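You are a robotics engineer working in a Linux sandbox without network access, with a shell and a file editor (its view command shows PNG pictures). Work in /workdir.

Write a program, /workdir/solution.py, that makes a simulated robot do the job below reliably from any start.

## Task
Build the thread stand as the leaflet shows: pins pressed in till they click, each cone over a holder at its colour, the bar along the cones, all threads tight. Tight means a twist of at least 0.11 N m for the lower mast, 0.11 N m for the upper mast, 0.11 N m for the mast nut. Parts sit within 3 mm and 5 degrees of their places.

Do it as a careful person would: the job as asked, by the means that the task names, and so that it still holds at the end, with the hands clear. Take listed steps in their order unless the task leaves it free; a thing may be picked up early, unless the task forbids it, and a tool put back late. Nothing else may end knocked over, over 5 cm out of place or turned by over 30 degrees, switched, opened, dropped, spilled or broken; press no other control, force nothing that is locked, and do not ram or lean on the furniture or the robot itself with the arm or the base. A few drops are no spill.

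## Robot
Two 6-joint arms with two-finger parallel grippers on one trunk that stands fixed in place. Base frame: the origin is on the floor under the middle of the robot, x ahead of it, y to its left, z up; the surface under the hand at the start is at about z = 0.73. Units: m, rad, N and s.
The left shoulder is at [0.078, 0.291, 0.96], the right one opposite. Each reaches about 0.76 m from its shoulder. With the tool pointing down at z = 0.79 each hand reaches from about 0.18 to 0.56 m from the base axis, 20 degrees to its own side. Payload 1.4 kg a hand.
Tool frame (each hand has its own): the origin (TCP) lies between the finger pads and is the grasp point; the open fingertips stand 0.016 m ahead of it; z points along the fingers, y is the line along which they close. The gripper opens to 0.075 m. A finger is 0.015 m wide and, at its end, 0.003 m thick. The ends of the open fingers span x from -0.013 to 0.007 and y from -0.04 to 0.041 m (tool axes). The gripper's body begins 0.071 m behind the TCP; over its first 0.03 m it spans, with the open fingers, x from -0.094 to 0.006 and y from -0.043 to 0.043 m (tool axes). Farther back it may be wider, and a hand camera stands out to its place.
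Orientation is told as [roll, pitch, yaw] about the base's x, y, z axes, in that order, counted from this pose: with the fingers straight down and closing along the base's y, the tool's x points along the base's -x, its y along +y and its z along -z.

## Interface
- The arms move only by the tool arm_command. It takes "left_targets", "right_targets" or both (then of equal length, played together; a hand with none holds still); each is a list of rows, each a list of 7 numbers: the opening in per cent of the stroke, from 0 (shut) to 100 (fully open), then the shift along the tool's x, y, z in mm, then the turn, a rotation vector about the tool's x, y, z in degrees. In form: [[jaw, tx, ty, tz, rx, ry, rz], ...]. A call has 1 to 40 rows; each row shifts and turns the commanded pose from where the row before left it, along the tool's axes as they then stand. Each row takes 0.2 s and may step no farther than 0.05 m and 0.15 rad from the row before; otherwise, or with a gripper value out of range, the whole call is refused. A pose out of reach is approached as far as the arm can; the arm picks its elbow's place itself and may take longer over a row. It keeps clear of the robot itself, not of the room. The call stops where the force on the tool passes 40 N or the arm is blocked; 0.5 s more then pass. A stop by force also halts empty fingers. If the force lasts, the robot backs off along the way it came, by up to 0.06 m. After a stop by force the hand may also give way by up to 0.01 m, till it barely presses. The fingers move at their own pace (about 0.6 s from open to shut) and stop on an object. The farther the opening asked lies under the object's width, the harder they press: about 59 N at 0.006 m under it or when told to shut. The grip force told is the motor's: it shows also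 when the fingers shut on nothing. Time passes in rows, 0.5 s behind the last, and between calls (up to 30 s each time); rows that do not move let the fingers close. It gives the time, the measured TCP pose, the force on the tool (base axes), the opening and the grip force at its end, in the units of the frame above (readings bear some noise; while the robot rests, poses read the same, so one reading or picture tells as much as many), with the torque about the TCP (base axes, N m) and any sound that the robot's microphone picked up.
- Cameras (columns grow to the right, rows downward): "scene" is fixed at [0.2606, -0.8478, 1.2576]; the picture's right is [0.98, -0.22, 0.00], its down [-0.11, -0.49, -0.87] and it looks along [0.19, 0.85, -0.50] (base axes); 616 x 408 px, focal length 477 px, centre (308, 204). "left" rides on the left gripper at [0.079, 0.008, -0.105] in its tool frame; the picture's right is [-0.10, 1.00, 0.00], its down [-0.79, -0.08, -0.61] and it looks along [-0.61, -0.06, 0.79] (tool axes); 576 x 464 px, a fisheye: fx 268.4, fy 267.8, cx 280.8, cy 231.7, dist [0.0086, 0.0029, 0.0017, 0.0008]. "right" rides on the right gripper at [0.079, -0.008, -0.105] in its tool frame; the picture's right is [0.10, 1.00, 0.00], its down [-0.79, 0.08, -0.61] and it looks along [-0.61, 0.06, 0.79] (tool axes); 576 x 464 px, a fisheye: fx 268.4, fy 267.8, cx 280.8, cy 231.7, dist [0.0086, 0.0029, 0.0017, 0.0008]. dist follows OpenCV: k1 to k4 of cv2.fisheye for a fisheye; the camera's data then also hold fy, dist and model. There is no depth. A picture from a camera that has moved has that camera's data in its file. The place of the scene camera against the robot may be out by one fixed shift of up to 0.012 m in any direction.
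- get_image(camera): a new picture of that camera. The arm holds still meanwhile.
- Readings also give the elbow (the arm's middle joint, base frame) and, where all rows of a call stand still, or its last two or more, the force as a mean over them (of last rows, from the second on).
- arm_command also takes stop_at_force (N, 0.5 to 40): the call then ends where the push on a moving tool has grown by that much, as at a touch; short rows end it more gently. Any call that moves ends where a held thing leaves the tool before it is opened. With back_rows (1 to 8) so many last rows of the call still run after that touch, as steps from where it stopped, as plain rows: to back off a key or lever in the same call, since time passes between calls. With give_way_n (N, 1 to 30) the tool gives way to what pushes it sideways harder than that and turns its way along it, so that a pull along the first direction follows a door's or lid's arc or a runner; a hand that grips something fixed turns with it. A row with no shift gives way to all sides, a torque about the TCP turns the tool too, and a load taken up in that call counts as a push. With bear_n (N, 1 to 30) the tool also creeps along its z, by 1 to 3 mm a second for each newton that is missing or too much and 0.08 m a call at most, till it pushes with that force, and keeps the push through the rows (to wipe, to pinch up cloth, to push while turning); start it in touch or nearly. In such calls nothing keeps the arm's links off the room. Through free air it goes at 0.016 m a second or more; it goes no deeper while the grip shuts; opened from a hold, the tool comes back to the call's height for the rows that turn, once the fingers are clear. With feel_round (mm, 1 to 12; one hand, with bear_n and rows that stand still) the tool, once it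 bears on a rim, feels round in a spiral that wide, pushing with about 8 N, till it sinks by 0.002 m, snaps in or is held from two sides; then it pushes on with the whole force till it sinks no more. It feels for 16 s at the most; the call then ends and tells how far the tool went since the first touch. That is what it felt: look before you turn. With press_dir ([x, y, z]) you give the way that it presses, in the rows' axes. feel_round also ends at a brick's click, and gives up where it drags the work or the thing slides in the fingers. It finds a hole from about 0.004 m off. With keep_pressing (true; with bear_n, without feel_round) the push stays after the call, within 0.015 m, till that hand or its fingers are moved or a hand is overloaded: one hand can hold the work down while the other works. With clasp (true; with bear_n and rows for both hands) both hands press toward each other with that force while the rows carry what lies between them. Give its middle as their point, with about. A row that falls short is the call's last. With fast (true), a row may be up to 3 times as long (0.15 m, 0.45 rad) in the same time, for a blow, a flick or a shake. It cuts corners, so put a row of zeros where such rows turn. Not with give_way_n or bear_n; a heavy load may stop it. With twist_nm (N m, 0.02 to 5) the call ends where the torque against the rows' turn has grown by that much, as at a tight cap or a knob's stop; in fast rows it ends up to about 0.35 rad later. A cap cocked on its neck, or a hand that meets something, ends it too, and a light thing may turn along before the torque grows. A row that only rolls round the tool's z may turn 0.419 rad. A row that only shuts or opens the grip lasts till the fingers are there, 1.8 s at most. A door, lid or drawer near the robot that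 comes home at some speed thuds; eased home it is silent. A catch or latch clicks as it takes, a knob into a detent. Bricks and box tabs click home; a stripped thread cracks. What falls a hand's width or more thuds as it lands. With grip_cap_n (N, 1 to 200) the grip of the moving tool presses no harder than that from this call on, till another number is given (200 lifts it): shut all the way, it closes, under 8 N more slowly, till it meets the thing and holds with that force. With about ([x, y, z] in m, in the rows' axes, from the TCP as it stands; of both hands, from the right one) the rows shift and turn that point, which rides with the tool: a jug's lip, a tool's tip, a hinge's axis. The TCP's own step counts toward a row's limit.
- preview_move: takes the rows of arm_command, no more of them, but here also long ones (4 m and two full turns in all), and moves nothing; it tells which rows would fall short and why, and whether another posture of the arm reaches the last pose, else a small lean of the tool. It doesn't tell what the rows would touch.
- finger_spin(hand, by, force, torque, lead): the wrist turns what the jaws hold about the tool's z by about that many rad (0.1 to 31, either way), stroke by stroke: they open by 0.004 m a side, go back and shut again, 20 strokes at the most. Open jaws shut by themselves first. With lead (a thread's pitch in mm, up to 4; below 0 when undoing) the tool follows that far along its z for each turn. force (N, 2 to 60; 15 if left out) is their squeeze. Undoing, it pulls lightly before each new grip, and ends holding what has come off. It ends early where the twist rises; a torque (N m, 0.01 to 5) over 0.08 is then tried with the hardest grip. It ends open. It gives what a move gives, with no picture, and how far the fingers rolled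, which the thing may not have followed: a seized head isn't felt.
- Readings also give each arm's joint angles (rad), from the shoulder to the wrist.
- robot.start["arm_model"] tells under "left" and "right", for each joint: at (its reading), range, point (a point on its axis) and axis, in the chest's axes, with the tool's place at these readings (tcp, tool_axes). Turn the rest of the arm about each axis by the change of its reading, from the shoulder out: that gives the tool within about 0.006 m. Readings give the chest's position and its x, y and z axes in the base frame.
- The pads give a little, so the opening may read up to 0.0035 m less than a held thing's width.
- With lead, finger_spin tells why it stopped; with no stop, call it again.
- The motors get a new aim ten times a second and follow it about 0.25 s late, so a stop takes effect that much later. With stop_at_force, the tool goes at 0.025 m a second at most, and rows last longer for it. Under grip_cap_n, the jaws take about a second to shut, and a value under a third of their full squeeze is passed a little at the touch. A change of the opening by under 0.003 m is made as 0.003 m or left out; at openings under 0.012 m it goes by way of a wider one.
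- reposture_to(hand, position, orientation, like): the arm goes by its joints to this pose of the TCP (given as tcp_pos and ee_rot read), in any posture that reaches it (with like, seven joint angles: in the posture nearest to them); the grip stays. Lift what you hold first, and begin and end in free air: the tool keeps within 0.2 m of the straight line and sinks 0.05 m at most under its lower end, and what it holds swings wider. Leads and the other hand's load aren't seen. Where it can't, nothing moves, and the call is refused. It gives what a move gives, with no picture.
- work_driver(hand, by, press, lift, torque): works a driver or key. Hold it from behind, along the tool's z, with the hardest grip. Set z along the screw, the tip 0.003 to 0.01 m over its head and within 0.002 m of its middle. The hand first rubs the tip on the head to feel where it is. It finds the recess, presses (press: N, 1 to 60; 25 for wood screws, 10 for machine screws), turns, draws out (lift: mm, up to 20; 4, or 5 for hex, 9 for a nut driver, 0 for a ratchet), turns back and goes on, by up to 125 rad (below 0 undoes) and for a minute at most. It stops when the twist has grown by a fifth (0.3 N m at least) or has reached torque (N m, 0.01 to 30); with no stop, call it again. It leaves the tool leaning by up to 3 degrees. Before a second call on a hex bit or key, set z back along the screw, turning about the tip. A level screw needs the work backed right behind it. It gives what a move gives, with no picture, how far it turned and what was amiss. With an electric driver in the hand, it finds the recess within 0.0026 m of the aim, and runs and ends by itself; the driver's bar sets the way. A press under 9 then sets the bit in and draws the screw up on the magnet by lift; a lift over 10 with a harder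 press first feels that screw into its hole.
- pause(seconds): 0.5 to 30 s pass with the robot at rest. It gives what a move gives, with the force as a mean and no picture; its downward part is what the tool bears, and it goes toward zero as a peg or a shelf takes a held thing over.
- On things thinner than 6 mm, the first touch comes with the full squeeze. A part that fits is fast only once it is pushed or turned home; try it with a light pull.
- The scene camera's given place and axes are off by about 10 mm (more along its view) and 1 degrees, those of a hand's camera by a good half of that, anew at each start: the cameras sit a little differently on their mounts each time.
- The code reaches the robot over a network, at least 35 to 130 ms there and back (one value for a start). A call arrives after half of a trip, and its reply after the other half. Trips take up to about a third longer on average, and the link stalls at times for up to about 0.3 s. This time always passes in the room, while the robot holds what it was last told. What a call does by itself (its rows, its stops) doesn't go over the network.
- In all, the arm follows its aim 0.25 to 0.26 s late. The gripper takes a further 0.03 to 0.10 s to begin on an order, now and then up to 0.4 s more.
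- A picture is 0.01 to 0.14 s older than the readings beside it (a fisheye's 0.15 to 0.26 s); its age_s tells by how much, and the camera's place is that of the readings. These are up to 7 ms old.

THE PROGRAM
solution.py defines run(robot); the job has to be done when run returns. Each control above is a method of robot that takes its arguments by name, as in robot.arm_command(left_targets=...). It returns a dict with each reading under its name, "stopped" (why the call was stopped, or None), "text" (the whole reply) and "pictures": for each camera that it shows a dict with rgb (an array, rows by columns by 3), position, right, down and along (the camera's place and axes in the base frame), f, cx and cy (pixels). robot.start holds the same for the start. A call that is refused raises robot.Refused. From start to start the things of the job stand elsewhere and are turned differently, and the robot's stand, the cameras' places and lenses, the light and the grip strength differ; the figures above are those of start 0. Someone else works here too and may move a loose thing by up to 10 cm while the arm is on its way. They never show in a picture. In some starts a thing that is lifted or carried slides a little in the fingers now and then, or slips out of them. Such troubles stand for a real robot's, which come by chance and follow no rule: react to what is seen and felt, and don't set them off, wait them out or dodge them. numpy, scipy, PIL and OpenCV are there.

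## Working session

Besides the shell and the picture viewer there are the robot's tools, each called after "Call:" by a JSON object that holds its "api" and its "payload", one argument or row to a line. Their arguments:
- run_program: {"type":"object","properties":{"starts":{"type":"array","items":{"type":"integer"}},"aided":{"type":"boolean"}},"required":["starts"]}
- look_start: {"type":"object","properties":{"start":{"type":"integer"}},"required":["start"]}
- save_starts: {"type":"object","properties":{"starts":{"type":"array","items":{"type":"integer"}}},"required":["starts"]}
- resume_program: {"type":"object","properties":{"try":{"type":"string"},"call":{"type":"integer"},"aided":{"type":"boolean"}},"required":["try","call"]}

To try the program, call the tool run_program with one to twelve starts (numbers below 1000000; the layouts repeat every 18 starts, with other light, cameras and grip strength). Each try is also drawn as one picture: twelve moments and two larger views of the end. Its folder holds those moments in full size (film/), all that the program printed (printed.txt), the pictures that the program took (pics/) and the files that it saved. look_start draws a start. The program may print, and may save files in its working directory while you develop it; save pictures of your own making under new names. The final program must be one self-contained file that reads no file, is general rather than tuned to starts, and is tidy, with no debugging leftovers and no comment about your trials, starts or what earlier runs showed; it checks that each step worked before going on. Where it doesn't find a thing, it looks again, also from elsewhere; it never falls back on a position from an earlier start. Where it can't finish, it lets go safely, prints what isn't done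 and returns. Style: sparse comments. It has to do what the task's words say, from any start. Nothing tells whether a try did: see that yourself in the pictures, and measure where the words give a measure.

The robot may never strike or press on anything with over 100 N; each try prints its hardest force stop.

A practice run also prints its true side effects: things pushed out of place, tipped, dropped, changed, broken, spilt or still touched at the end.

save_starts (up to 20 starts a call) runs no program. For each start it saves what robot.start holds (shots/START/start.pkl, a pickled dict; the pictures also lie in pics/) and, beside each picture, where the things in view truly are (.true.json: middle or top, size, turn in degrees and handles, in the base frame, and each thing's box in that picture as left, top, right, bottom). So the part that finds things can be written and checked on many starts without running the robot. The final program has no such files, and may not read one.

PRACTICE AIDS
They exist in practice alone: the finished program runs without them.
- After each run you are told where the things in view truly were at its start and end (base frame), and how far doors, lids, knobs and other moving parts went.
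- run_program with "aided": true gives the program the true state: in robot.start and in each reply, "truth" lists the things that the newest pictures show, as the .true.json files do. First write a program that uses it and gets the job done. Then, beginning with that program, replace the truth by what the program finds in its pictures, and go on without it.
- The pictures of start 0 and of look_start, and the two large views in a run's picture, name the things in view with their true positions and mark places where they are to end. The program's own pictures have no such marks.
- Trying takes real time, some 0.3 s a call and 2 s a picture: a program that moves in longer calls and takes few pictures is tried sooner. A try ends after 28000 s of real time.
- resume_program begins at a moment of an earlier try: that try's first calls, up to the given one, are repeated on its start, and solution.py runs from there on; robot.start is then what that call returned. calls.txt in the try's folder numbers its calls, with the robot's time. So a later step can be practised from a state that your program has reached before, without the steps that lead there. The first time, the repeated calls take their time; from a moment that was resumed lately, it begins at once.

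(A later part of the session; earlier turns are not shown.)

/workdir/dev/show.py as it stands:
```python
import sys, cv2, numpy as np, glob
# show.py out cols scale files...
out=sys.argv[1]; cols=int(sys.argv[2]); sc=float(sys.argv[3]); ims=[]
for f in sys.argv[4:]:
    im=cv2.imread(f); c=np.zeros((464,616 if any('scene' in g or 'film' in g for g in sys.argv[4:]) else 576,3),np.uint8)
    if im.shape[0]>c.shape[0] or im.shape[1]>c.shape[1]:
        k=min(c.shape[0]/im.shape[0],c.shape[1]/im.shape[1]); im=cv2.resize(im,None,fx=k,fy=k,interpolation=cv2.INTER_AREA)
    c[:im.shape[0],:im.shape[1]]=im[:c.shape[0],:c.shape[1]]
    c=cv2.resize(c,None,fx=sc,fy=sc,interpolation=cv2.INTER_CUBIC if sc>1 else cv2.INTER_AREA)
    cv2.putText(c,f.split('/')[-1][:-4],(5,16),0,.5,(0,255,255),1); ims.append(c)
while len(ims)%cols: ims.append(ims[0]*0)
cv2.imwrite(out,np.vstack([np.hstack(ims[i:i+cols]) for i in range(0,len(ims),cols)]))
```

```bash
cd /workdir && cat src/70_handle.py src/75_haul.py
```

```text
# ---------------------------------------------------------------- picking and placing

Plan = namedtuple("Plan", "merit arm thing grip heading")
TILTS = (0.35, 0.5, 0.62, 0.74, 0.86, 0.98)


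def nominal_grip(shape, tilt):
    hold = HOLDS[shape]
    return inv(tool_pose((-hold.back, 0, hold.height), 0, tilt))


def hand_pose(grip, p, heading):
    """The hand's pose that stands a part at p."""
    return flat(p[0], p[1], heading, p[2]) @ inv(grip)


def clear_height(shape):
    """How far the hand has to rise for its fingers to be over a part."""
    return shape.height - HOLDS[shape].height + 0.032


class Handler(Worker):
    def loose(self, name):
        return [t for t in self.things if t.name == name and t.seat is None]

    def headings(self, arm, shape, T):
        if shape is BAR:
            return [yaw_of(T), yaw_of(T) + math.pi]
        return arm.bearing(T[:3, 3]) + np.arange(-90, 91, 15) * DEG

    def approach(self, room, grip, p, headings, rise):
        """The merit of the best heading for the hand at a part that stands at p and over it, and that heading."""
        best, arm = (-np.inf, None), room.arm
        for heading in sorted(headings, key=lambda h: abs(wrap(h - arm.bearing(p)))):
            merit = 1 - 0.15 * abs(wrap(heading - arm.bearing(p)))
            if merit < best[0]:
                break
            ends = [arm.solve(raised(hand_pose(grip, p, heading), dz), 0.07) for dz in (rise, 0.008, 0)]
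            if any(q is None for q in ends):
                continue
            gaps = room.clearance([*np.linspace(ends[0], ends[1], int(rise / 0.02) + 2), ends[2]])
            merit -= max(1 - gaps[:-1].min() / 0.014, 0) + max(0.9 - ends[0][2], 0)
            if gaps[:-1].min() > 0.004 and gaps[-1] > 0 and merit > best[0]:
                best = (merit, heading)
        return best

    def swing(self, room, grip, p):
        """The headings, clockwise, through which the hand can turn a part that stands at p."""
        arm, ends = room.arm, []
        for way in (1, -1):
            turn = -0.1
            while turn < 1.15:
                q = arm.solve(hand_pose(grip, p, arm.bearing(p) + way * (turn + 0.1)), 0.1)
                if q is None or room.clearance(q)[0] < 0.008:
                    break
                turn += 0.1
            ends.append(arm.bearing(p) + way * turn)
        return ends

    def room_at(self, arm, thing, p, **hand):
        """The room for a hand with a part at p, without the part and what it is fitted onto."""
        mates = [t for t in self.things if t.seat is not None and t.shape is not CONE and norm((t.p - p)[:2]) < 0.01]
        return self.room(arm, [thing, *mates], **{"alone": True, "width": HOLDS[thing.shape].gape, "load": False, **hand})

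    def placing(self, arm, thing, grip, goal, rise):
        """The merit of setting a part down at the pose goal, and the heading for it."""
        room = self.room_at(arm, thing, goal[:3, 3])
        merit, heading = self.approach(room, grip, goal[:3, 3], self.headings(arm, thing.shape, goal), rise)
        if heading is not None and thing.shape in THREADED and goal[2, 3] > TABLE + PLATE:
            first, last = self.swing(room, grip, goal[:3, 3])
            merit = merit - max(1.8 - (first - last), 0) if first - last > 0.6 else -np.inf
        return merit, heading

    def plan(self, things, goal, rise, arms=None):
        """The best way to take one of these parts to the pose goal (with None: just to take it)."""
        best = Plan(-np.inf, None, None, None, None)
        for arm, tilt in itertools.product(arms or self.arms, TILTS):
            shape, merit = things[0].shape, 1 - 0.5 * tilt
            grip = nominal_grip(shape, tilt)
            near = [t for t in things if arm.span(t.p) < 0.74]
            if arm.held or not near or merit + 1 < best.merit:
                continue
            if goal is not None:
                merit += self.placing(arm, things[0], grip, goal, rise)[0] - 1
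            for thing in near:
                if merit + 1 > best.merit:
                    value, heading = self.approach(self.room_at(arm, thing, thing.p), grip, thing.p,
                                                   self.headings(arm, shape, thing.T), clear_height(shape))
                    if merit + value > best.merit:
                        best = Plan(merit + value, arm, thing, grip, heading)
        return best

    def sight(self, thing, view):
        """Where a resting thing is, as the hand that took this view sees it."""
        fit = self.refit(thing, view)
        if fit.score < 0.5:
            wide = self.refit(thing, view, 0.009, 0.05)
            fit = wide if wide.score > fit.score + 0.1 else fit
        dev_fit(self, "sight", thing, view, fit)  #dev
        if fit.score < 0.3:
            raise Trouble(f"the {thing.name} isn't where it was")
        return fit.T

    def grasp(self, plan):
        _, arm, thing, grip, heading = plan
        shape, hold = thing.shape, HOLDS[thing.shape]
        self.rest(self.other(arm))
        arm.jaw = hold.gape
        self.go(arm, arm.solve(raised(hand_pose(grip, thing.p, heading), clear_height(shape))))
        view = self.look(arm)
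        self.check_things(view)
        T = self.sight(thing, view)
        if shape is BAR:
            heading += wrap(yaw_of(T) - heading, math.pi)
        thing.T = flat(*T[:2, 3], heading, T[2, 3])
        T = thing.T @ inv(grip)
        arm.slide(raised(T, 0.004))
        arm.settle(T, 0.0013, upright=0.8)
        arm.set_jaw(0)
        dev_note(self, "gripped", arm.width * 1000, arm.squeeze, untwist(inv(T) @ arm.T) * MM)  #dev
        if not arm.holds(shape):
            arm.set_jaw(hold.gape)
            raise Trouble(f"the fingers missed the {thing.name}")
        found = inv(arm.T) @ thing.T
        pitch = untwist(found @ inv(grip))[4]
        arm.held, arm.grip = thing, pose(rotv([0, pitch, 0]) @ grip[:3, :3], found[:3, 3] * (1, 0, 1))

    def pick(self, plan):
        self.grasp(plan)
        plan.arm.slide(raised(plan.arm.T, 0.035 if plan.thing.shape is PIN else 0.028), learn=False)

    def fit_held(self, arm, view, slide, turn):
        """Fits the held part; the other hand's view comes with some doubt of its own, which is left out again."""
        A, T = adjoint(inv(arm.grip)), arm.T @ arm.grip
        cov = A @ spread(0.001 + slide / 2, 0.0005, 0.001 + slide / 2, 0.004, turn, 0.004) @ A.T + spread(0, 0, slide, 0, 0, 0)
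        total = cov + camera_doubt(view, T, 0.001, 0.004) * (view.arm is not arm)
        fit = Fit([view], [arm.held], T, total)
        fit.T = T @ twist(cov @ np.linalg.solve(total, untwist(inv(T) @ fit.T)))
        return fit

    def regard_held(self, arm, view, doubtful=False):
        """Measures how the part sits in the fingers; if it may have slid, the other hand looks from the side."""
        thing, other = arm.held, self.other(arm)
        fit, wide = self.fit_held(arm, view, 0, 0.012), self.fit_held(arm, view, 0.005, 0.12)
        dev_fit(self, "held %.1f" % (wide.merit - fit.merit), thing, view, fit)  #dev
        if doubtful or fit.score < 0.4 or wide.merit > fit.merit + 2 + 0.02 * fit.count:
            across = yaw_of(arm.T @ pose(DOWN)) + math.pi / 2
            q = None if other.held else self.vantage(other, thing, lambda way: abs(math.cos(way - across)))
            if q is not None:
                self.go(other, q)
                side = self.look(other)
                wide = max((self.fit_held(arm, side, *size) for size in ((0.004, 0.06), (0.009, 0.2))), key=lambda f: f.merit)
                dev_fit(self, "side", thing, side, wide)  #dev
                self.rest(other)
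            if wide.score > 0.4:
                thing.T, arm.grip = wide.T, inv(arm.T) @ wide.T
                fit = self.fit_held(arm, view, 0, 0.012)
                dev_fit(self, "again", thing, view, fit)  #dev
        if fit.score > 0.25:
            thing.T, arm.grip = fit.T, inv(arm.T) @ fit.T

    def release(self, arm):
        thing = arm.held
        thing.T = arm.T @ arm.grip
        arm.held = None
        arm.set_jaw(HOLDS[thing.shape].gape)
        self.back_off(arm, clear_height(thing.shape))

    def back_off(self, arm, rise):
        start = arm.T
        for back in (0, 0.4, 1):
            T = shift(*(rise * UP - back * rise * unit(start[:3, 2] * LEVEL))) @ start
            if arm.solve(T, 0.06) is not None:
                return arm.slide(T)
        return arm.slide(start @ shift(0, 0, -rise))

    def put_down(self, arm, goal):
        """Stands the held part on the table."""
        thing, p = arm.held, goal[:3, 3]
        heading = self.placing(arm, thing, arm.grip, goal, 0.03)[1]
        if heading is None:
            raise Trouble(f"the {thing.name} can't be put down there")
        self.rest(self.other(arm))
        self.go(arm, arm.solve(hand_pose(arm.grip, p + 0.03 * UP, heading)))
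        self.regard_held(arm, self.look(arm))
        arm.slide(hand_pose(arm.grip, p + 0.003 * UP, heading))
        arm.slide(hand_pose(arm.grip, p - 0.002 * UP, heading), 0.003, push=(arm.grip[:3, 3], -1.5 * UP))
        self.release(arm)
        thing.T = flat(*thing.p[:2], yaw_of(thing.T))
        thing.T = rested(self.sight(thing, self.look(arm)), thing.T)

    def on_table(self, X, margin=0.0):
        """Whether points lie within the ground on which things were found."""
        return np.array([cv2.pointPolygonTest(self.ground, (float(x), float(y)), True) >= margin
                         for x, y in np.reshape(X, (-1, 3))[:, :2]]).reshape(np.shape(X)[:-1])

    def free_spots(self, thing, wish, keep_free=()):
        """Poses on the table with room for a part, the nearest to wish first."""
        solids = Solids([t for t in self.things if t is not thing] + list(keep_free) + CHEST)
        grid = np.mgrid[0.2:0.7:0.025, -0.5:0.5:0.025].reshape(2, -1).T
        grid = np.c_[grid, np.full(len(grid), TABLE)]
        grid = grid[self.on_table(grid) & (solids.distance(grid + 0.008 * UP) > 0.03)]
        balls = thing.shape.balls[thing.shape.balls[:, 2] < 0.02]
        for p in sorted(grid, key=wish):
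            for yaw in np.arange(12) * 15 * DEG if thing.shape is BAR else [0]:
                T = flat(*p[:2], yaw)
                X = tf(T, balls[:, :3])
                if (solids.distance(X) - balls[:, 3]).min() > 0.025 and self.on_table(X[::5], -0.02).all():
                    yield T

    def set_aside(self, thing, wish, keep_free=(), goal=None, rise=0.0):
        """Moves a part to a free spot, from which it can later be taken to goal."""
        holder = [arm for arm in self.arms if arm.held is thing]
        best, was, judged = (-np.inf, None, None), thing.T, 0
        for spot in self.free_spots(thing, wish, keep_free):
            if holder:
                there = Plan(self.placing(holder[0], thing, holder[0].grip, spot, 0.03)[0], holder[0], thing, None, None)
            else:
                there = self.plan([thing], spot, 0.03)
            if there.merit == -np.inf:
                continue
            there.arm.held, held, thing.T = None, there.arm.held, spot
            merit = min(self.plan([thing], goal, rise).merit, there.merit + 0.3)
            there.arm.held, thing.T = held, was
            judged += 1
            if merit > best[0]:
                best = (merit, there, spot)
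            if best[0] > 1.3 - 0.02 * judged:
                break
        merit, there, spot = best
        dev_note(self, "aside", thing.name, merit, judged, spot is not None and (spot[:3, 3], yaw_of(spot), there.arm.name))  #dev
        if spot is None:
            raise Trouble(f"there is no free spot for the {thing.name}")
        if not holder:
            self.pick(there)
        self.put_down(there.arm, spot)


# ---------------------------------------------------------------- bringing the base within reach

class Hauler(Handler):
    def stud(self, T=None):
        return tf(self.base.T if T is None else T, (0, AXIS_Y, BOSS))

    def site(self):
        """The pose within easy reach that the base is drawn to, the ground it sweeps, and what is in its way."""
        start, others = self.base.T, [t for t in self.things if t is not self.base]
        feet = [tf(t.T, t.shape.balls[:, :3]) * LEVEL + (TABLE + 0.01) * UP for t in others]
        owner = np.repeat(np.arange(len(others)), [len(X) for X in feet])
        feet, radii = np.vstack(feet), np.hstack([t.shape.balls[:, 3] for t in others])

        def awkward(T):
            return max(self.left.span(self.stud(T)) - 0.48, 0) + max(self.right.span(self.stud(T)) - 0.5, 0)

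        best = (awkward(start) - 0.04, None, [], [])
        for x, y in itertools.product(np.arange(0.43, start[0, 3], 0.01), np.arange(-0.1, 0.101, 0.01)):
            T = flat(x, y, yaw_of(start))
            if awkward(T) >= best[0] or not self.on_table(tf(T, corners(-0.18, 0.18, -0.04, 0.04, 0)), -0.01).all():
                continue
            sweep = [Thing("way", self.base.shape, start + s * (T - start)) for s in np.linspace(0.15, 1, 6)]
            touched = [others[k] for k in set(owner[Solids(sweep).distance(feet) - radii < 0.018])]
            cost = awkward(T) + 0.025 * len(touched) + 0.02 * norm((T - start)[:2, 3])
            if cost < best[0] and all(t.shape in (BAR, NUT, HOLDER, CONE) for t in touched):
                best = (cost, T, sweep, touched)
        return best[1:]

    def stud_grip(self, arm, way):
        """The best way to take the base by its stud and draw it along way: merit, grip and heading."""
        room, p = self.room(arm, [self.base], alone=True, width=0.03), self.stud()
        for tilt in TILTS:
            grip = inv(shift(0, 0, 0.0075) @ tool_pose((0, 0, 0), 0, tilt) @ shift(0, 0, -0.007))
            options = []
            for heading in arm.bearing(p) + np.arange(-45, 46, 15) * DEG:
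                merits = [self.approach(room, grip, p + s * way, [heading], 0.035)[0] for s in (0, 0.5, 1)]
                options.append((min(merits), grip, heading))
            best = max(options, key=lambda option: option[0])
            if best[0] > 1.1 - tilt or tilt == TILTS[-1]:
                return best

    def haul(self, arm, way):
        """Draws the base a short way by its stud, lifting some of its weight."""
        merit, grip, heading = self.stud_grip(arm, way)
        if merit == -np.inf:
            raise Trouble("the base is out of reach")
        self.rest(self.other(arm))
        arm.jaw = 0.03
        self.go(arm, arm.solve(hand_pose(grip, self.stud() + 0.035 * UP, heading)))
        view = self.look(arm)
        self.check_things(view)
        frame = self.sight(self.base, view)
        start, point = self.stud(frame), tf(grip, (0, 0, 0.0075))
        arm.slide(hand_pose(grip, start + 0.004 * UP, heading))
        arm.settle(hand_pose(grip, start, heading), 0.0012, upright=1)
        arm.set_jaw(0)
        pull, moved = 9.0, np.zeros(3)
        for _ in range(40):
            rest = way - moved
            if norm(rest) < 0.008 or not 0.004 < arm.width < 0.012:
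                break
            step = unit(rest) * min(norm(rest), 0.015)
            ran = arm.bear(hand_pose(grip, start + moved + step, heading), point, pull * (unit(rest) + 0.7 * UP))
            before, moved = moved, (tf(arm.T @ grip, (0, 0, 0)) - start) * LEVEL
            pull = float(np.clip(pull + 1.5 * (1 - (moved - before) @ step / (step @ step)), 3, 17)) if ran else 6.0
            dev_note(self, "pull %.1f" % pull, moved * 1000, (tf(arm.T @ grip, (0, 0, 0)) - start)[2] * 1000, arm.force, arm.width)  #dev
        arm.set_jaw(0.03)
        self.move_base(shift(*moved) @ frame)
        self.back_off(arm, 0.06)
        self.move_base(self.sight(self.base, self.look(arm)))

    def draw_in(self):
        """Clears the way and draws the base to where both hands can work on it."""
        T, sweep, in_way = self.site()
        dev_note(self, "site", T is not None and T[:3, 3], [t.name for t in in_way])  #dev
        if T is None:
            return
        for thing in in_way:
            if thing.shape is not BAR:
                self.set_aside(thing, lambda p: norm(p - thing.p), sweep)
        arms = sorted(self.arms, key=lambda arm: arm.span(self.stud()))
        bars = [t for t in in_way if t.shape is BAR]
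        if bars and not any(arm.held for arm in arms):
            plans = [self.plan(bars, None, 0, [self.other(arm)]) for arm in arms]
            way = unit(self.stud(T) - self.stud()) * 0.03
            self.things.remove(bars[0])
            merits = [min(plan.merit, 0.5 + self.stud_grip(arm, way)[0]) for arm, plan in zip(arms, plans)]
            self.things.append(bars[0])
            dev_note(self, "bar arms", merits, [p.merit for p in plans])  #dev
            if max(merits) == -np.inf:
                raise Trouble("the bar can't be lifted out of the base's way")
            self.pick(plans[int(np.argmax(merits))])
        arm = [arm for arm in arms if not arm.held][0]
        for _ in range(6):
            way = self.stud(T) - self.stud()
            if norm(way) > 0.015:
                self.haul(arm, way / math.ceil(norm(way) / 0.13))

    def park_bar(self):
        """Lays the bar down where it can be reached when the cones stand on the base."""
        bar = self.left.held or self.right.held
        if not bar:
            return
        coming = [Thing("cone", CONE, self.base.T @ shift(x, AXIS_Y, PLATE)) for x in STATIONS]
        coming.append(Thing("mast", LOWER, self.base.T @ shift(0, AXIS_Y, BOSS)))
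        self.things += coming
        try:
            self.set_aside(bar, lambda p: norm(p - self.stud()), (), self.base.T @ shift(0, AXIS_Y, MAST_TOP), 0.041)
        finally:
            self.things = [t for t in self.things if t not in coming]
```

```bash
cd /workdir && cat src/80_build.py dev/aid.py dev/e17.py dev/held.py dev/build.py
```

```text
# ---------------------------------------------------------------- the job

# Where a part goes: its foot's place in the base's frame, the height at which it meets its mate, and the play there.
Seat = namedtuple("Seat", "x z entry play")
PIN_FOOT = PLATE - 0.012


class Mating:
    """A held part at its mate. Heights count from origin, which lies on the mate's axis under the base."""

    def __init__(self, arm, origin, heading):
        self.arm, self.origin, self.heading, self.spot = arm, origin, heading, np.zeros(3)

    @property
    def foot(self):
        return self.arm.grip[:3, 3]

    @property
    def place(self):
        return tf(self.arm.T, self.foot) - self.origin

    def at(self, z):
        return hand_pose(self.arm.grip, self.origin + self.spot + z * UP, self.heading)

    def press(self, z, force):
        self.arm.bear(self.at(z), self.foot, -force * UP)


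class Builder(Hauler):
    turned, troubled = 0.0, False

    def sight_seat(self, arm, seat, heading, doubtful=False):
        """Looks at the held part and at the stand."""
        view = self.look(arm)
        self.regard_held(arm, view, doubtful)
        self.cover(view)
        frame = self.sight(self.base, view)
        if arm.held.shape is BAR:
            heading += wrap(yaw_of(frame) - heading, math.pi)
        return Mating(arm, tf(frame, (seat.x, AXIS_Y, seat.entry)) - seat.entry * UP, heading)

    def offer(self, arm, seat):
        """Brings the held part onto its mate, trying the likeliest spots in turn till it sinks."""
        thing, over = arm.held, seat.entry - seat.z + 0.015
        goal, force = self.base.T @ shift(seat.x, AXIS_Y, seat.z), 6.5 if arm.held.shape is PIN else 4.3
        heading = self.placing(arm, thing, arm.grip, goal, over)[1]
        if heading is None:
            self.set_aside(thing, self.handy, (), goal, over)
            raise Trouble(f"the {thing.name} has to be taken anew")
        axes = rotv([0, 0, heading])[:, :2]
        peek = axes[:, 1] * 0.035 * (thing.shape is BAR) * (1 if arm is self.right else -1)
        self.rest(self.other(arm))
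        self.go(arm, arm.solve(hand_pose(arm.grip, goal[:3, 3] + over * UP + peek, heading)))

        grid = np.mgrid[-0.007:0.0071:0.0005, -0.005:0.0051:0.0005].reshape(2, -1).T
        chance = np.exp(-0.5 * ((grid / (0.002, 0.0012)) ** 2).sum(1))
        catch = 1 / (1 + (norm(grid[:, None] - grid, axis=-1) / seat.play) ** 6)
        aim, drift, sunk = np.zeros(2), np.array([-0.0005, 0]), seat.entry - 0.003
        for attempt in range(12):
            if attempt % 4 == 0:
                mating = self.sight_seat(arm, seat, heading, attempt > 0 or self.troubled)
            mating.spot = axes @ (aim - drift)
            if attempt == 0:
                arm.slide(mating.at(seat.entry + 0.009))
            arm.slide(mating.at(seat.entry + 0.0035))
            arm.settle(mating.at(seat.entry + 0.0025), min(0.4 * seat.play, 0.002), mating.foot, tries=4)
            arm.slide(mating.at(seat.entry - 0.002), 0.002, learn=False)
            for push in (0.6 * force, force):
                if mating.place[2] > sunk:
                    mating.press(sunk, push)
            there, mating.spot = mating.place @ axes, mating.place * LEVEL
            dev_note(self, "peck", attempt, aim * 1000, there * 1000, (mating.place[2] - seat.entry) * 1000, arm.force[2])  #dev
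            if mating.place[2] < sunk:
                return mating
            chance *= 1 - 0.85 * catch[norm(grid - there, axis=1).argmin()]
            drift += 0.3 * (there - aim)
            aim = grid[(catch @ chance).argmax()]
            arm.slide(mating.at(seat.entry + (0.012 if attempt % 4 == 3 else 0.005)), learn=False)
        raise Trouble(f"the {thing.name} doesn't find its place")

    def handy(self, p):
        return max(arm.span(p) for arm in self.arms)

    def on_mate(self, thing, seat):
        x, y, z = tf(inv(self.base.T), thing.p)
        return math.hypot(x - seat.x, y - AXIS_Y) < 0.006 + seat.play and seat.z - 0.005 < z < seat.entry - 0.003

    def bring(self, name, seat):
        """Gets a part of this name into a hand and onto its mate."""
        goal, rise = self.base.T @ shift(seat.x, AXIS_Y, seat.z), seat.entry - seat.z + 0.015
        for arm in self.arms:
            if arm.held and arm.held.name == name:
                return self.offer(arm, seat)
            if arm.held:
                self.set_aside(arm.held, self.handy)
        parts = self.loose(name)
        if not parts:
            raise Trouble(f"the {name} isn't in sight")
        begun = [t for t in parts if self.on_mate(t, seat)]
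        plan = self.plan(begun or parts, goal, rise)
        dev_note(self, "plan", plan.merit, plan.arm and (plan.arm.name, plan.thing.name, lean_of(plan.grip @ pose(DOWN)), plan.heading))  #dev
        if plan.merit < 0.3 and not begun and parts[0].shape not in FAST:
            part = max(parts, key=lambda t: self.plan([t], None, 0).merit)
            self.set_aside(part, self.handy, (), goal, rise)
            plan = self.plan([part], goal, rise)
        if plan.arm is None:
            raise Trouble(f"the {name} can't be taken to its place")
        if not begun:
            self.turned = 0.0
            self.pick(plan)
            return self.offer(plan.arm, seat)
        self.grasp(plan)
        if plan.thing.shape in (CONE, BAR):
            plan.arm.slide(raised(plan.arm.T, 0.005), 0.004, learn=False)
            return self.sight_seat(plan.arm, seat, plan.heading)
        return Mating(plan.arm, plan.thing.p * LEVEL + TABLE * UP, plan.heading)

    def press_in(self, mating):
        for force in (9, 12, 14, 16, 18, 21, 24):
            mating.press(mating.place[2] - 0.002, force)
            dev_note(self, "press", force, mating.place * 1000, mating.arm.force)  #dev
            if "snap" in mating.arm.text or "click" in mating.arm.text:
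                return
        raise Trouble("a pin doesn't click in")

    def screw_on(self, mating, seat):
        """Turns the held part clockwise, stroke by stroke, till it is tight. Ends with the fingers open round it."""
        arm, thing = mating.arm, mating.arm.held
        thread, gape = THREADED[thing.shape], HOLDS[thing.shape].across + 0.018
        mating.press(seat.z + thread, 4)
        dev_note(self, "on thread", (mating.place[2] - seat.z) * 1000)  #dev
        p, grip, before = mating.origin + mating.place, arm.grip @ shift(0, 0, -0.002 * (thing.shape is NUT)), self.turned
        first, last = self.swing(self.room_at(arm, thing, p, alone=False, width=gape), grip, p)
        middle, stops = (first + last) / 2, 0

        def heading():
            return middle + wrap(yaw_of(arm.T @ grip) - middle)

        def arc(end, sink):
            begin = heading()
            return arm.postures([hand_pose(grip, p - sink * UP, h)
                                 for h in np.linspace(begin, end, int(abs(end - begin) / 0.12) + 2)[1:]])

        while stops < 2:
            if self.turned - before > thread / PITCH + 2.5:
                raise Trouble(f"the {thing.name} doesn't get tight")
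            begin, sink = heading(), min(self.turned * PITCH, thread) - min(before * PITCH, thread)
            ran = arm.follow(arc(last, sink + 0.002 * (thing.shape is NUT and self.turned == before)), 0.03,
                             push=(grip[:3, 3], -1.0 * UP), twist_nm=TWIST)
            stroke = begin - heading()
            self.turned += max(stroke, 0) / (2 * math.pi)
            stops = 0 if ran or "torque grew" not in arm.text else stops + 1 if stroke < 0.35 else 1
            if not ran or self.turned - before < 0.6: dev_note(self, "stroke %.2f %.2f" % (stroke, self.turned), ran, arm.moment, arm.force, (tf(arm.T @ grip, (0, 0, 0)) - p) * 1000)  #dev
            arm.set_jaw(gape)
            back = [first, max(middle + 0.25, min(heading(), first)), middle][stops]
            arm.follow(arc(back, sink), 0.04)
            if stops < 2:
                arm.settle(hand_pose(grip, p - sink * UP, back), 0.003 if thing.shape is NUT else 0.004, tries=2, upright=1)
                arm.set_jaw(0)
        if self.turned < thread / PITCH - 1.2:
            raise Trouble(f"the {thing.name} jams on its thread")

    def let_down(self, mating, seat):
        arm = mating.arm
        if arm.held.shape is CONE:
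            mating.spot = np.zeros(3)
        arm.slide(mating.at(seat.z + 0.004), 0.006, learn=False)
        if arm.held.shape is CONE:
            arm.settle(mating.at(seat.z + 0.002), 0.0007, mating.foot, tries=4)
        for force in (2, 4):
            if force == 2 or mating.place[2] > seat.z + 0.002:
                mating.press(seat.z - 0.001, force)
            dev_note(self, "down", (mating.place - seat.z * UP) * 1000, arm.force)  #dev

    def examine(self, thing, view, seat):
        """How well a part shows at its seat, and how far it is off: along the table and turned."""
        frame = self.refit(self.base, view, 0.002, 0.01)
        T = (frame.T if frame.score > 0.3 else self.base.T) @ seat
        cov = level_spread(T, 0.002, 0.0003, 0.003, 0.05)
        fit = Fit([view], [thing], T, cov + camera_doubt(view, T, 0.0003, 0.001))
        off = untwist(inv(T) @ fit.T)
        dev_fit(self, "left %.2f %s" % (frame.score, off * MM), thing, view, fit)  #dev
        return fit.score, off

    def mount(self, name, seat):
        """One step of the leaflet."""
        shape, place = KINDS[name].shape, shift(seat.x, AXIS_Y, seat.z)
        if any(t.name == name and t.seat is not None and np.allclose(t.seat, place) for t in self.things):
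            return
        self.pending = name, seat
        for tries_left in (2, 1, 0):
            mating = self.bring(name, seat)
            arm, thing = mating.arm, mating.arm.held
            if shape is PIN:
                self.press_in(mating)
            elif shape in THREADED:
                self.screw_on(mating, seat)
            else:
                self.let_down(mating, seat)
            self.release(arm)
            thing.T = self.base.T @ place
            self.base.shape.filled |= {k for k, x in enumerate(STATIONS) if x == seat.x}
            score, off = self.examine(thing, self.look(arm), place)
            if score < 0.25 or shape is HOLDER and norm(off[:2]) > 0.004:
                raise Trouble(f"the {name} isn't seen in its place")
            if not tries_left or not (shape is CONE and norm(off[:2]) > 0.0018 or shape is BAR and abs(off[5]) > 2 * DEG):
                break
            thing.T = thing.T @ flat(off[0], off[1], off[5], 0)
        thing.seat, self.pending = place, None
        self.move_base(self.base.T)

    def steps(self):
        """The leaflet's steps in their order; in each row the places farthest from the parts come first."""
        leftward = sorted(range(4), key=lambda k: tf(self.base.T, (STATIONS[k], 0, 0))[1])
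        pin_top = PIN_FOOT + PIN.height
        return [*(("spool pin", Seat(STATIONS[k], PIN_FOOT, PLATE, 0.0016)) for k in leftward),
                ("lower mast", Seat(0, BOSS, BOSS + 0.012, 0.0022)),
                ("upper mast", Seat(0, MAST_JOINT, MAST_JOINT + 0.012, 0.0022)),
                *(("cone holder", Seat(STATIONS[k], PLATE, pin_top, 0.0018)) for k in leftward),
                *((f"{self.base.shape.order[k]} thread cone", Seat(STATIONS[k], PLATE, pin_top, 0.006))
                  for k in leftward[::-1]),
                ("thread guide bar", Seat(0, MAST_TOP, MAST_TOP + 0.026, 0.0014)),
                ("mast nut", Seat(0, MAST_TOP + 0.012, MAST_TOP + 0.026, 0.0022))]

    def stand_back(self):
        """Gets the hands out of whatever they were doing; a part that isn't on its mate stays in its hand."""
        for arm in self.arms:
            if arm.held:
                arm.held.T = arm.T @ arm.grip
            if arm.held and (arm.jaw or self.pending and self.on_mate(arm.held, self.pending[1])):
                self.release(arm)
            elif self.room(arm).clearance(arm.q)[0] < 0.02:
                if not arm.held and arm.jaw < 0.02:
                    arm.set_jaw(min(arm.width + 0.02, STROKE))
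                self.back_off(arm, 0.05)

    def persist(self, action, *arguments):
        """Does a step; after any trouble it stands back, looks at everything anew and tries again."""
        for attempt in range(6):
            self.troubled = attempt > 0
            try:
                if attempt:
                    self.stand_back()
                    if self.ground is not None:
                        self.take_stock()
                return action(*arguments)
            except Trouble as trouble:
                print(f"Trouble: {trouble}.")
                dev_trouble(self)  #dev
        raise Trouble("trying again didn't help")

    def get_bearings(self):
        self.find_base()
        self.calibrate(6, 3)
        self.take_stock()

    def finish(self):
        self.stand_back()
        for arm in self.arms:
            if arm.held:
                self.set_aside(arm.held, lambda p: norm(p - arm.T[:3, 3]))
        for arm in self.arms:
            self.rest(arm)

    def build(self):
        """Gives the parts that could not be fitted."""
        todo = None
        try:
            self.persist(self.get_bearings)
            dev_mark(self, "bearings")  #dev
            self.persist(self.draw_in)
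            self.persist(self.park_bar)
            dev_mark(self, "drawn")  #dev
            self.persist(self.calibrate, 5, 1.5)
            self.persist(self.take_stock)
            todo = self.steps()
            while todo:
                dev_mark(self, "s%d" % (16 - len(todo)), todo[0][0])  #dev
                self.persist(self.mount, *todo[0])
                todo.pop(0)
        except Trouble as trouble:
            print(f"Giving up: {trouble}.")
        try:
            self.finish()
        except Trouble as trouble:
            print(f"The hands are not at rest: {trouble}.")
        return ["all parts"] if todo is None else [name for name, _ in todo]


def run(robot):
    robot = Proxy(robot)  #dev
    left = Builder(robot).build()
    print("Not fitted: " + ", ".join(left) + "." if left else "The thread stand is built.")
import pickle, os, time, sys
np.set_printoptions(precision=2,suppress=True,linewidth=200)
MM=np.r_[[1e3]*3,[1/DEG]*3]
class Proxy:
    """counts calls, keeps the truth"""
    def __init__(s,robot,n=0): s.r=robot; s.n=n; s.start=robot.start; s.Refused=robot.Refused; s.truth=robot.start.get('truth',[]); s.last=None; s.known={}
    def __getattr__(s,k):
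        f=getattr(s.r,k)
        def g(**kw):
            s.n+=1; d=f(**kw); s.last=d
            with open('log.txt','a') as fh: fh.write(f"#{s.n} {k} "+str({a:(b if not a.endswith('targets') else len(b)) for a,b in kw.items()})+' '+(extra(d['text']) if k!='get_image' else '')+'\n')
            if (d.get('stopped') and 'torque grew' not in d['text']) or 'out of reach' in d['text']: print('#',s.n,extra(d['text'])[:260])
            if d.get('pictures'):
                s.truth=d.get('truth',[]); names={t['name'] for t in s.truth}
                s.known.update({(t['name'],tuple(t['centre'])):t for t in s.truth})
            if 'heard' in d['text'] and 'snap' not in d['text']: print('#',s.n,extra(d['text'])[:260])
            return d
        return g
def extra(text):
    keep=[l for l in text.split('\n') if not l.startswith(('left_','right_','chest','clock','left joints','right joints','stops so far'))]
    return ' | '.join(keep)
SH={'spool pin':PIN,'lower mast':LOWER,'upper mast':UPPER,'cone holder':HOLDER,'thread guide bar':BAR}
def truth_things(start):
    import json
    out=[]
    for t in start:
        n=t['name']; sh=CONE if 'thread cone' in n else Base() if 'base' in n else SH.get(n)
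        if sh is None: continue
        out.append(Thing(n,sh,flat(*t['centre'][:2],t['yaw']*DEG,t['foot_top_z'][0])))
    return out
def aided_world(w,layout=None):
    w.things=truth_things(layout or w.robot.start['truth'])
    w.base=[t for t in w.things if 'base' in t.name][0]; w.base.shape.order=COLOURS
    P=np.array([t.p for t in w.things if t.shape is PIN]); d=P[P[:,1].argmax()]-P[P[:,1].argmin()]
    w.things.append(Thing('pin rack',PIN_RACK,flat(*P.mean(0)[:2],math.atan2(d[1],d[0]))))
    P=np.array([t.p for t in w.things if t.shape in(LOWER,UPPER)]); d=P[1]-P[0]
    w.things.append(Thing('mast rack',MAST_RACK,flat(*P.mean(0)[:2],math.atan2(d[1],d[0]))))
    w.things.append(Thing('leaflet',Block(.1,.3,0,.22),flat(w.base.p[0]+.22,w.base.p[1]+.02)))
def regauge(w,B0):
    G=w.base.T@inv(B0); w.gauge=G
    for t in w.things:
        if t is not w.base: t.T=G@t.T
def overlay(view,items,name,scale=3,crop=None):
    im=cv2.resize(np.clip(view.img*1.3,0,255).astype(np.uint8)[...,::-1],None,fx=scale,fy=scale,interpolation=cv2.INTER_CUBIC)
    for k,s in enumerate(items):
        for u,v in s.uv: cv2.circle(im,(int((u+.5)*scale),int((v+.5)*scale)),1,[(0,255,0),(0,0,255),(255,0,255),(0,255,255)][k%4],-1)
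    if crop is not None:
        u,v=view.project(np.array(crop)); u=int(np.clip(u*scale,288,im.shape[1]-288)); v=int(np.clip(v*scale,232,im.shape[0]-232)); im=im[v-232:v+232,u-288:u+288]
    cv2.imwrite(name,im)
def checkpoint(w,name):
    r=w.robot; w.robot=None
    for a in w.arms: a.robot=None
    ims=[]
    class P(pickle.Pickler):
        def persistent_id(s,o):
            if isinstance(o,(Lathe,Tinted)):
                for k,v in globals().items():
                    if v is o: return 'G'+k
            if isinstance(o,np.ndarray) and o.size>100000 and o.dtype!=np.uint8: return 'N'
            if isinstance(o,type) and o.__name__ in globals() and globals()[o.__name__] is o and o.__module__==Thing.__module__: return 'G'+o.__name__
    with open(name+'.ck','wb') as f: P(f).dump((w.__dict__,r.n))
    w.robot=r
    for a in w.arms: a.robot=r
    print('checkpoint',name,'call',r.n,'real %.0f cpu %.0f'%(time.time()-T00,time.process_time()))
def restore(robot,path,cls):
    class U(pickle.Unpickler):
        def persistent_load(s,i): return None if i=='N' else globals()[i[1:]]
    d,n=U(open(path,'rb')).load(); w=cls.__new__(cls); w.__dict__.update(d); w.robot=Proxy(robot,n)
    for a in w.arms: a.robot=w.robot
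    for s in w.sightings: revive(s.view)
    return w
def true_of(w,name,near):
    L=[t for t in w.robot.truth if t['name']==name]
    if not L: return None
    return min(L,key=lambda t:norm(np.array(t['centre'])-near))
def st(a,tag): print(tag,'#',a.robot.n,a.T[:3,3]*1e3,'F',a.force,'w %.1f %.0f'%(a.width*1e3,a.squeeze),extra(a.text)[:200] if not a.stopped else '')

T00=time.time(); OVER=True
def fmt(x):
    if isinstance(x,(float,np.floating)): return '%.2f'%x
    return str(x)
def dev_note(w,*a): print('  #%d'%w.robot.n,*map(fmt,a))
def dev_fit(w,tag,thing,view,fit):
    tr=[t for t in w.robot.truth if t['name']==thing.name]
    tr=min(tr,key=lambda t:norm(np.array(t['centre'])-thing.p)) if tr else None
    print('  #%d'%w.robot.n,tag,thing.name,untwist(inv(thing.T)@fit.T)*MM,'score %.2f n %d share %.2f'%(fit.score,fit.count,fit.share),tr and (tr['centre'][:2],tr['foot_top_z'][0],tr['yaw'],tr['tilt']) or '')
    if OVER:
        os.makedirs('o',exist_ok=True); overlay(view,fit.sights(fit.T),'o/%03d_%s.jpg'%(w.robot.n,tag.split()[0]),2)
def hull_of(things):
    P=np.vstack([tf(t.T,t.shape.balls[:,:3])[:,:2] for t in things]); return cv2.convexHull(P.astype(np.float32))
def dev_steps(w,first=0,last=99):
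    for k,step in enumerate(w.steps()):
        if first<=k<=last:
            dev_mark(w,f's{k}',step[0]); w.persist(w.mount,*step)
def dev_mark(w,name,*a):
    print('\nMARK',name,*a,'t=%.0f'%(w.robot.last or {}).get('clock',0),end=' ')
    S=w.sightings
    if name[0]=='s': w.sightings=[]
    checkpoint(w,name); w.sightings=S
def dev_trouble(w):
    import traceback
    print('   at',' < '.join('%s:%d'%(f.name,f.lineno) for f in traceback.extract_tb(sys.exc_info()[2])[::-1]),'#',w.robot.n)
    w.robot.get_image(camera='scene')
    print('   truth',[(t['name'],t['centre'],t['tilt']) for t in w.robot.truth if t['tilt']>2])
def revive(v):
    rows, cols = np.indices(v.rgb.shape[:2])
    v.inside = np.hypot(cols - v.c[0], rows - v.c[1]) < 280
    v.inside[:3] = v.inside[-3:] = v.inside[:, :3] = v.inside[:, -3:] = False
    gain = 170 / max(np.percentile(v.rgb[v.inside], 90), 30)
    v.img = cv2.GaussianBlur(v.rgb.astype(np.float32) * np.float32(gain), (0, 0), 0.6); v.slopes={}; v.tinted=None
def dump(obj,name):
    class P(pickle.Pickler):
        def persistent_id(s,o):
            if isinstance(o,(Lathe,Tinted)):
                for k,v in globals().items():
                    if v is o: return 'G'+k
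            if isinstance(o,Proxy) or isinstance(o,np.ndarray) and o.size>100000 and o.dtype!=np.uint8: return 'N'
            if isinstance(o,type) and o.__name__ in globals() and globals()[o.__name__] is o and o.__module__==Thing.__module__: return 'G'+o.__name__
    with open(name,'wb') as f: P(f).dump(obj)
def undump(path):
    class U(pickle.Unpickler):
        def persistent_load(s,i): return None if i=='N' else globals()[i[1:]]
    return U(open(path,'rb')).load()
def dev_found(w,thing,score):
    tr=[t for t in getattr(w.robot,'known',{}).values() if t['name']==thing.name]
    e=min([norm(np.array(t['centre'][:2])-thing.p[:2]) for t in tr]+[9.999])
    print('   ',thing.name[:9],'%.2f'%score,thing.p*1e3//1,'%.0f'%(e*1e3),end=';')
Builder.troubled=property(lambda s:True,lambda s,v:None)
exec(open('/workdir/dev/off.py').read())
import re,json
from PIL import Image
def picture(run,call):
    calls=[int(l.split()[0]) for l in open(run+'/calls.txt') if 'get_image' in l]
    files=[f for f in sorted(glob.glob(run+'/pics/*.png'),key=lambda f:int(os.path.basename(f).split('_')[0])) if not os.path.basename(f).startswith('000')]
    f=files[calls.index(call)]; d=json.load(open(f[:-3]+'json')); d['rgb']=np.array(Image.open(f).convert('RGB'))
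    return f.split('_')[-1][:-4],d
def held_cases(run):
    class R: start={}; Refused=None
    w=restore(R,run+'/s0.ck',Builder); tilt=None; out=[]
    for l in open(run+'/printed.txt'):
        m=re.match(r"  #\d+ plan \S+ \('(\w+)', '([\w ]+)', ([\d.]+)",l)
        if m: tilt=float(m[3])
        m=re.match(r"  #\d+ gripped (\S+)",l)
        if m: width=float(m[1])/1000
        m=re.match(r"  #(\d+) held ([\w ]+) \[",l)
        if m and tilt:
            side,d=picture(run,int(m[1])); v=View(d); arm=getattr(w,side); shape=KINDS[m[2]].shape
            T=tool_pose((0.4,0,0.9),0,tilt); v.T=T@arm.cal.mount; v.cover('hand',T,finger_slices(width))
            out.append((int(m[1]),v,T,Thing(m[2],shape,T@nominal_grip(shape,tilt)),tilt))
    return out
class FakeArm:
    def __init__(s,T,thing,grip): s.T,s.held,s.grip=T,thing,grip
if __name__=='__main__':
    def dev_fit(*a): pass
    H=Handler.__new__(Handler)
    for run in sys.argv[1:]:
        seen=set()
        for call,v,T,thing,tilt in held_cases(run):
            if (thing.name,tilt) in seen and thing.shape is not PIN: continue
            seen.add((thing.name,tilt))
            g0=inv(T)@thing.T; a=FakeArm(T,thing,g0); H.regard_held(a,v); g1=a.grip
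            s='%d %-12s %.2f first %s |'%(call,thing.name[:12],tilt,(untwist(inv(g0)@g1)*MM)[[0,2,4]].round(1))
            for dz,pitch in ((.002,0),(.004,0),(.008,0),(0,.06),(0,-.06),(.004,.1),(.004,-.15)):
                a=FakeArm(T,thing,twist([0,0,0,0,pitch,0])@g1@shift(0,0,dz)); H.regard_held(a,v)
                s+=' %s'%(untwist(inv(g1)@a.grip)*MM)[[0,2,4]].round().astype(int)
            print(s,flush=True)
import sys,glob
parts=sorted(glob.glob('/workdir/src/*.py'))
txt=''.join(open(p).read() for p in parts).rstrip()+'\n'
if len(sys.argv)==1: txt=''.join(l for l in txt.splitlines(True) if not l.rstrip().endswith('#dev'))
for extra in sys.argv[1:]: txt+='\n\n'+open('/workdir/dev/'+extra).read()
open('/workdir/solution.py','w').write(txt); compile(txt,'solution.py','exec')
```

```bash
cd /workdir && ls runs/030_start104 runs/030_start104/o | head -120 && grep -n -A30 "MARK s4" runs/030_start104/printed.txt | cut -c1-260; cat dev/off.py
```

```text
runs/030_start104:
bearings.ck
calls.txt
drawn.ck
film
film.png
log.txt
o
pics
printed.txt
s0.ck
s1.ck
s2.ck
s3.ck
s4.ck
solution.py

runs/030_start104/o:
065_sight.jpg
073_held.jpg
075_side.jpg
076_again.jpg
081_sight.jpg
084_sight.jpg
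090_held.jpg
092_side.jpg
093_again.jpg
098_sight.jpg
101_sight.jpg
108_sight.jpg
126_sight.jpg
128_sight.jpg
142_sight.jpg
145_held.jpg
150_sight.jpg
191_sight.jpg
197_held.jpg
199_side.jpg
200_sight.jpg
240_left.jpg
243_sight.jpg
249_held.jpg
251_side.jpg
252_again.jpg
252_sight.jpg
265_left.jpg
267_sight.jpg
276_held.jpg
278_side.jpg
279_again.jpg
279_sight.jpg
298_left.jpg
300_sight.jpg
306_held.jpg
308_side.jpg
309_again.jpg
309_sight.jpg
339_left.jpg
341_sight.jpg
352_held.jpg
354_side.jpg
355_again.jpg
355_sight.jpg
393_held.jpg
395_side.jpg
396_again.jpg
396_sight.jpg
433_held.jpg
435_side.jpg
436_again.jpg
436_sight.jpg
486_held.jpg
488_side.jpg
489_again.jpg
489_sight.jpg
527_held.jpg
529_side.jpg
530_again.jpg
530_sight.jpg
567_held.jpg
569_side.jpg
570_again.jpg
570_sight.jpg
628_held.jpg
630_side.jpg
631_again.jpg
631_sight.jpg
669_held.jpg
671_side.jpg
672_again.jpg
672_sight.jpg
112:MARK s4 lower mast t=0 checkpoint s4 call 339 real 216 cpu 35
113-  #339 plan 1.57 ('left', 'lower mast', 0.8599999999999999, np.float64(-0.07557959556700951))
114-  #341 sight lower mast [ 2.04  0.89 -1.56  0.11 -0.05  0.02] score 0.82 n 114 share 1.00 ([0.691, 0.266], 0.746, 19.0, 0)
115-  #349 gripped 16.80 57.60 [-0.94 -0.26 -0.55 -0.62 -1.08 -0.27]
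116-  #352 held 6.6 lower mast [-0.55 -0.16 -0.37 -0.03  0.18  0.  ] score 0.75 n 81 share 0.80 ([0.457, -0.068], 0.764, -31.0, 1)
117-  #354 side lower mast [-1.83 -0.01 -0.   -0.    0.15  0.  ] score 0.99 n 36 share 0.32 ([0.456, -0.068], 0.764, -31.0, 1)
118-  #355 again lower mast [-0.76 -0.02 -0.59 -0.01  0.25 -0.  ] score 0.75 n 81 share 0.80 ([0.456, -0.068], 0.764, -31.0, 1)
119-  #355 sight cone stand base [ 1.58 -2.9   0.61 -0.19 -0.17 -0.3 ] score 0.81 n 287 share 0.77 ([0.445, -0.078], 0.73, -90.0, 0)
120-  #364 peck 0 [0. 0.] [-0.09  8.68] 0.29 5.90
121-  #373 peck 1 [0. 0.] [1.92 4.88] 0.14 5.00
122-  #382 peck 2 [0. 0.] [  1.59 -12.62] -0.28 4.00
123-  #391 peck 3 [0. 0.] [ 3.22 -3.78] -0.17 3.70
124-  #393 held 22.4 lower mast [-0.6  -0.06 -0.   -0.07  0.18 -0.  ] score 0.42 n 81 share 0.80 ([0.445, -0.082], 0.766, -33.0, 10)
125-  #395 side lower mast [-15.8   -0.02   0.39  -0.    10.32   0.  ] score 0.98 n 35 share 0.31 ([0.444, -0.082], 0.767, -33.0, 10)
126-  #396 again lower mast [ 0.1   0.84 -0.05  0.29 -0.1  -0.  ] score 0.65 n 81 share 0.80 ([0.444, -0.082], 0.767, -33.0, 10)
127-  #396 sight cone stand base [ 0.42 -1.84  0.51 -0.13 -0.17  0.07] score 0.81 n 269 share 0.77 ([0.445, -0.078], 0.73, -90.0, 0)
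128-  #404 peck 4 [0. 0.] [-0.08 -8.56] -1.04 3.90
129-  #413 peck 5 [0. 0.] [-1.1  -3.87] -1.34 5.10
130-  #422 peck 6 [0. 0.] [ 0.49 10.05] -0.73 4.20
131-  #431 peck 7 [0. 0.] [-0.8   4.38] -1.19 5.10
132-  #433 held 34.7 lower mast [ 0.09 -0.61  0.08 -0.1  -0.03  0.  ] score 0.19 n 82 share 0.81 ([0.451, -0.071], 0.771, -32.0, 7)
133-  #435 side lower mast [-12.92  -0.02   3.9   -0.     7.6   -0.04] score 0.79 n 60 share 0.53 ([0.451, -0.071], 0.772, -32.0, 7)
134-  #436 again lower mast [-1.   -1.25 -0.52 -0.25  0.31  0.  ] score 0.55 n 80 share 0.81 ([0.451, -0.071], 0.772, -32.0, 7)
135-  #436 sight cone stand base [ 0.5  -1.39  0.02 -0.15 -0.19 -0.03] score 0.80 n 255 share 0.73 ([0.445, -0.078], 0.73, -90.0, 0)
136-  #444 peck 8 [0. 0.] [2.74 2.88] 1.62 3.10
137-  #453 peck 9 [0. 0.] [0.57 3.12] 1.31 4.50
138-  #462 peck 10 [-0.5  0. ] [-0.85  1.68] 1.32 4.50
139-  #471 peck 11 [ 0.5 -0.5] [-0.73  0.18] 1.28 3.60
140-Trouble: the lower mast doesn't find its place.
141-   at offer:1817 < bring:1849 < mount:1930 < persist:1984 # 472
142-   truth [('lower mast', [0.454, -0.083, 0.827], 7)]
import glob,sys,time
for p in sorted(glob.glob('/workdir/src/*.py'))+['/workdir/dev/aid.py']: exec(compile(open(p).read(),p,'exec'))
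SETS=sorted(glob.glob('/workdir/runs/0*/data.pk'))
def load(path):
    d=undump(path); w=d['w']; w.things=[]; G=w.base.T@inv(d['B0'])
    for v in d["sv"]+d["cv"]: revive(v); v.hands=[h+(None,None) if len(h)==4 else h for h in v.hands]; w.cover(v)
    T=truth_things(d['truth'])
    for t in d['truth']:
        if t['name']=='mast nut': T.append(Thing('mast nut',NUT,flat(*t['centre'][:2])))
    P=np.array([t.p for t in T if t.shape is PIN]); e=P[P[:,1].argmax()]-P[P[:,1].argmin()]
    T.append(Thing('pin rack',PIN_RACK,flat(*P.mean(0)[:2],math.atan2(e[1],e[0]))))
    P=np.array([t.p for t in T if t.shape in(LOWER,UPPER)]); e=P[1]-P[0]
    T.append(Thing('mast rack',MAST_RACK,flat(*P.mean(0)[:2],math.atan2(e[1],e[0]))))
    for t in T: t.T=G@t.T
    d['things']=T; return d
```

```bash
cd /workdir && sed -n 336,375p runs/030_start104/log.txt | cut -c1-250; sed -n 336,360p runs/030_start104/calls.txt | cut -c1-200
```

```text
#336 arm_command {'left_targets': 4} heard: snap
#337 arm_command {'left_targets': 5} 
#338 arm_command {'left_targets': 9} 
#339 get_image {'camera': 'left'} 
#340 arm_command {'left_targets': 15} 
#341 get_image {'camera': 'left'} 
#342 arm_command {'left_targets': 9} 
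#343 arm_command {'left_targets': 4} 
#344 arm_command {'left_targets': 4} 
#345 arm_command {'left_targets': 2} 
#346 arm_command {'left_targets': 2} 
#347 arm_command {'left_targets': 2} 
#348 arm_command {'left_targets': 2} 
#349 arm_command {'left_targets': 4} 
#350 arm_command {'left_targets': 7} 
#351 arm_command {'left_targets': 23} 
#352 get_image {'camera': 'left'} 
#353 arm_command {'right_targets': 12} 
#354 get_image {'camera': 'right'} 
#355 arm_command {'right_targets': 13} 
#356 arm_command {'left_targets': 4} 
#357 arm_command {'left_targets': 4} 
#358 arm_command {'left_targets': 4} 
#359 arm_command {'left_targets': 4} 
#360 arm_command {'left_targets': 4} 
#361 arm_command {'left_targets': 4} 
#362 arm_command {'left_targets': 5} 
#363 arm_command {'left_targets': 4} 
#364 arm_command {'left_targets': 4} 
#365 arm_command {'left_targets': 5} 
#366 arm_command {'left_targets': 4} 
#367 arm_command {'left_targets': 4} 
#368 arm_command {'left_targets': 4} 
#369 arm_command {'left_targets': 4} 
#370 arm_command {'left_targets': 4} 
#371 arm_command {'left_targets': 5} 
#372 arm_command {'left_targets': 4} 
#373 arm_command {'left_targets': 4} 
#374 arm_command {'left_targets': 5} 
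#375 arm_command {'left_targets': 4} 
336 559.4 s arm_command
337 561.1 s arm_command
338 563.5 s arm_command
339 563.5 s get_image
340 567.4 s arm_command
341 567.5 s get_image
342 569.9 s arm_command
343 571.3 s arm_command
344 572.7 s arm_command
345 573.6 s arm_command
346 574.6 s arm_command
347 575.6 s arm_command
348 576.5 s arm_command
349 578.1 s arm_command
350 580.1 s arm_command
351 585.5 s arm_command
352 585.5 s get_image
353 588.6 s arm_command
354 588.7 s get_image
355 592.0 s arm_command
356 593.5 s arm_command
357 594.9 s arm_command
358 596.2 s arm_command
359 597.6 s arm_command
360 599.0 s arm_command
```

```bash
cd /workdir && python3 dev/show.py v/a.png 2 0.6 runs/030_start104/o/341_sight.jpg runs/030_start104/o/352_held.jpg runs/030_start104/o/354_side.jpg runs/030_start104/o/393_held.jpg; grep -n "lower mast" runs/030_start48/printed.txt runs/028_start37/printed.txt | cut -c1-220
```

```text
runs/030_start48/printed.txt:85:MARK s4 lower mast t=0 checkpoint s4 call 276 real 175 cpu 32
runs/030_start48/printed.txt:86:  #276 plan 1.82 ('left', 'lower mast', 0.3500000000000001, np.float64(0.107793627534527))
runs/030_start48/printed.txt:87:  #278 sight lower mast [ 0.15 -1.37 -0.14 -0.08  0.02  0.01] score 0.77 n 113 share 1.00 ([0.489, 0.345], 0.746, 20.0, 0)
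runs/030_start48/printed.txt:89:  #284 held 2.7 lower mast [ 0.58 -0.22  0.88 -0.08 -0.03 -0.  ] score 0.82 n 80 share 0.71 ([0.448, 0.006], 0.782, -23.0, 0)
runs/030_start48/printed.txt:90:  #286 side lower mast [-2.35  0.01 -0.04  0.   -0.04  0.  ] score 0.96 n 58 share 0.51 ([0.448, 0.006], 0.782, -23.0, 0)
runs/030_start48/printed.txt:91:  #287 again lower mast [ 0.04  0.03  0.07 -0.11  0.11 -0.  ] score 0.70 n 83 share 0.73 ([0.448, 0.006], 0.782, -23.0, 0)
runs/030_start48/printed.txt:101:  #348 left 0.76 [-0.05 -0.02 -0.03 -0.07 -0.01  0.03] lower mast [-1.06  1.85  0.34 -0.07  0.1  -0.29] score 0.87 n 114 share 1.00 ([0.448, 0.005], 0.757, -22.0, 0)
runs/028_start37/printed.txt:99:MARK s4 lower mast t=0 checkpoint s4 call 297 real 315 cpu 36
runs/028_start37/printed.txt:100:  #297 plan 1.58 ('left', 'lower mast', 0.74, np.float64(-0.1356925287737343))
runs/028_start37/printed.txt:101:  #299 sight lower mast [-2.06  3.28 -0.16 -0.01  0.   -0.04] score 0.76 n 114 share 1.00 ([0.667, 0.216], 0.746, 14.0, 0)
runs/028_start37/printed.txt:103:  #306 held lower mast [ 0.76  0.7   0.07  0.12 -0.4  -0.  ] score 0.77 n 87 share 0.77 ([0.443, -0.074], 0.779, -23.0, 1)
runs/028_start37/printed.txt:111:  #359 left 0.84 [-0.48 -1.06  0.16  0.02  0.02  0.01] lower mast [-0.62 -2.86  0.53  0.03 -0.07  0.31] score 0.78 n 113 share 1.00 ([0.443, -0.077], 0.757, -21.0, 0)
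```

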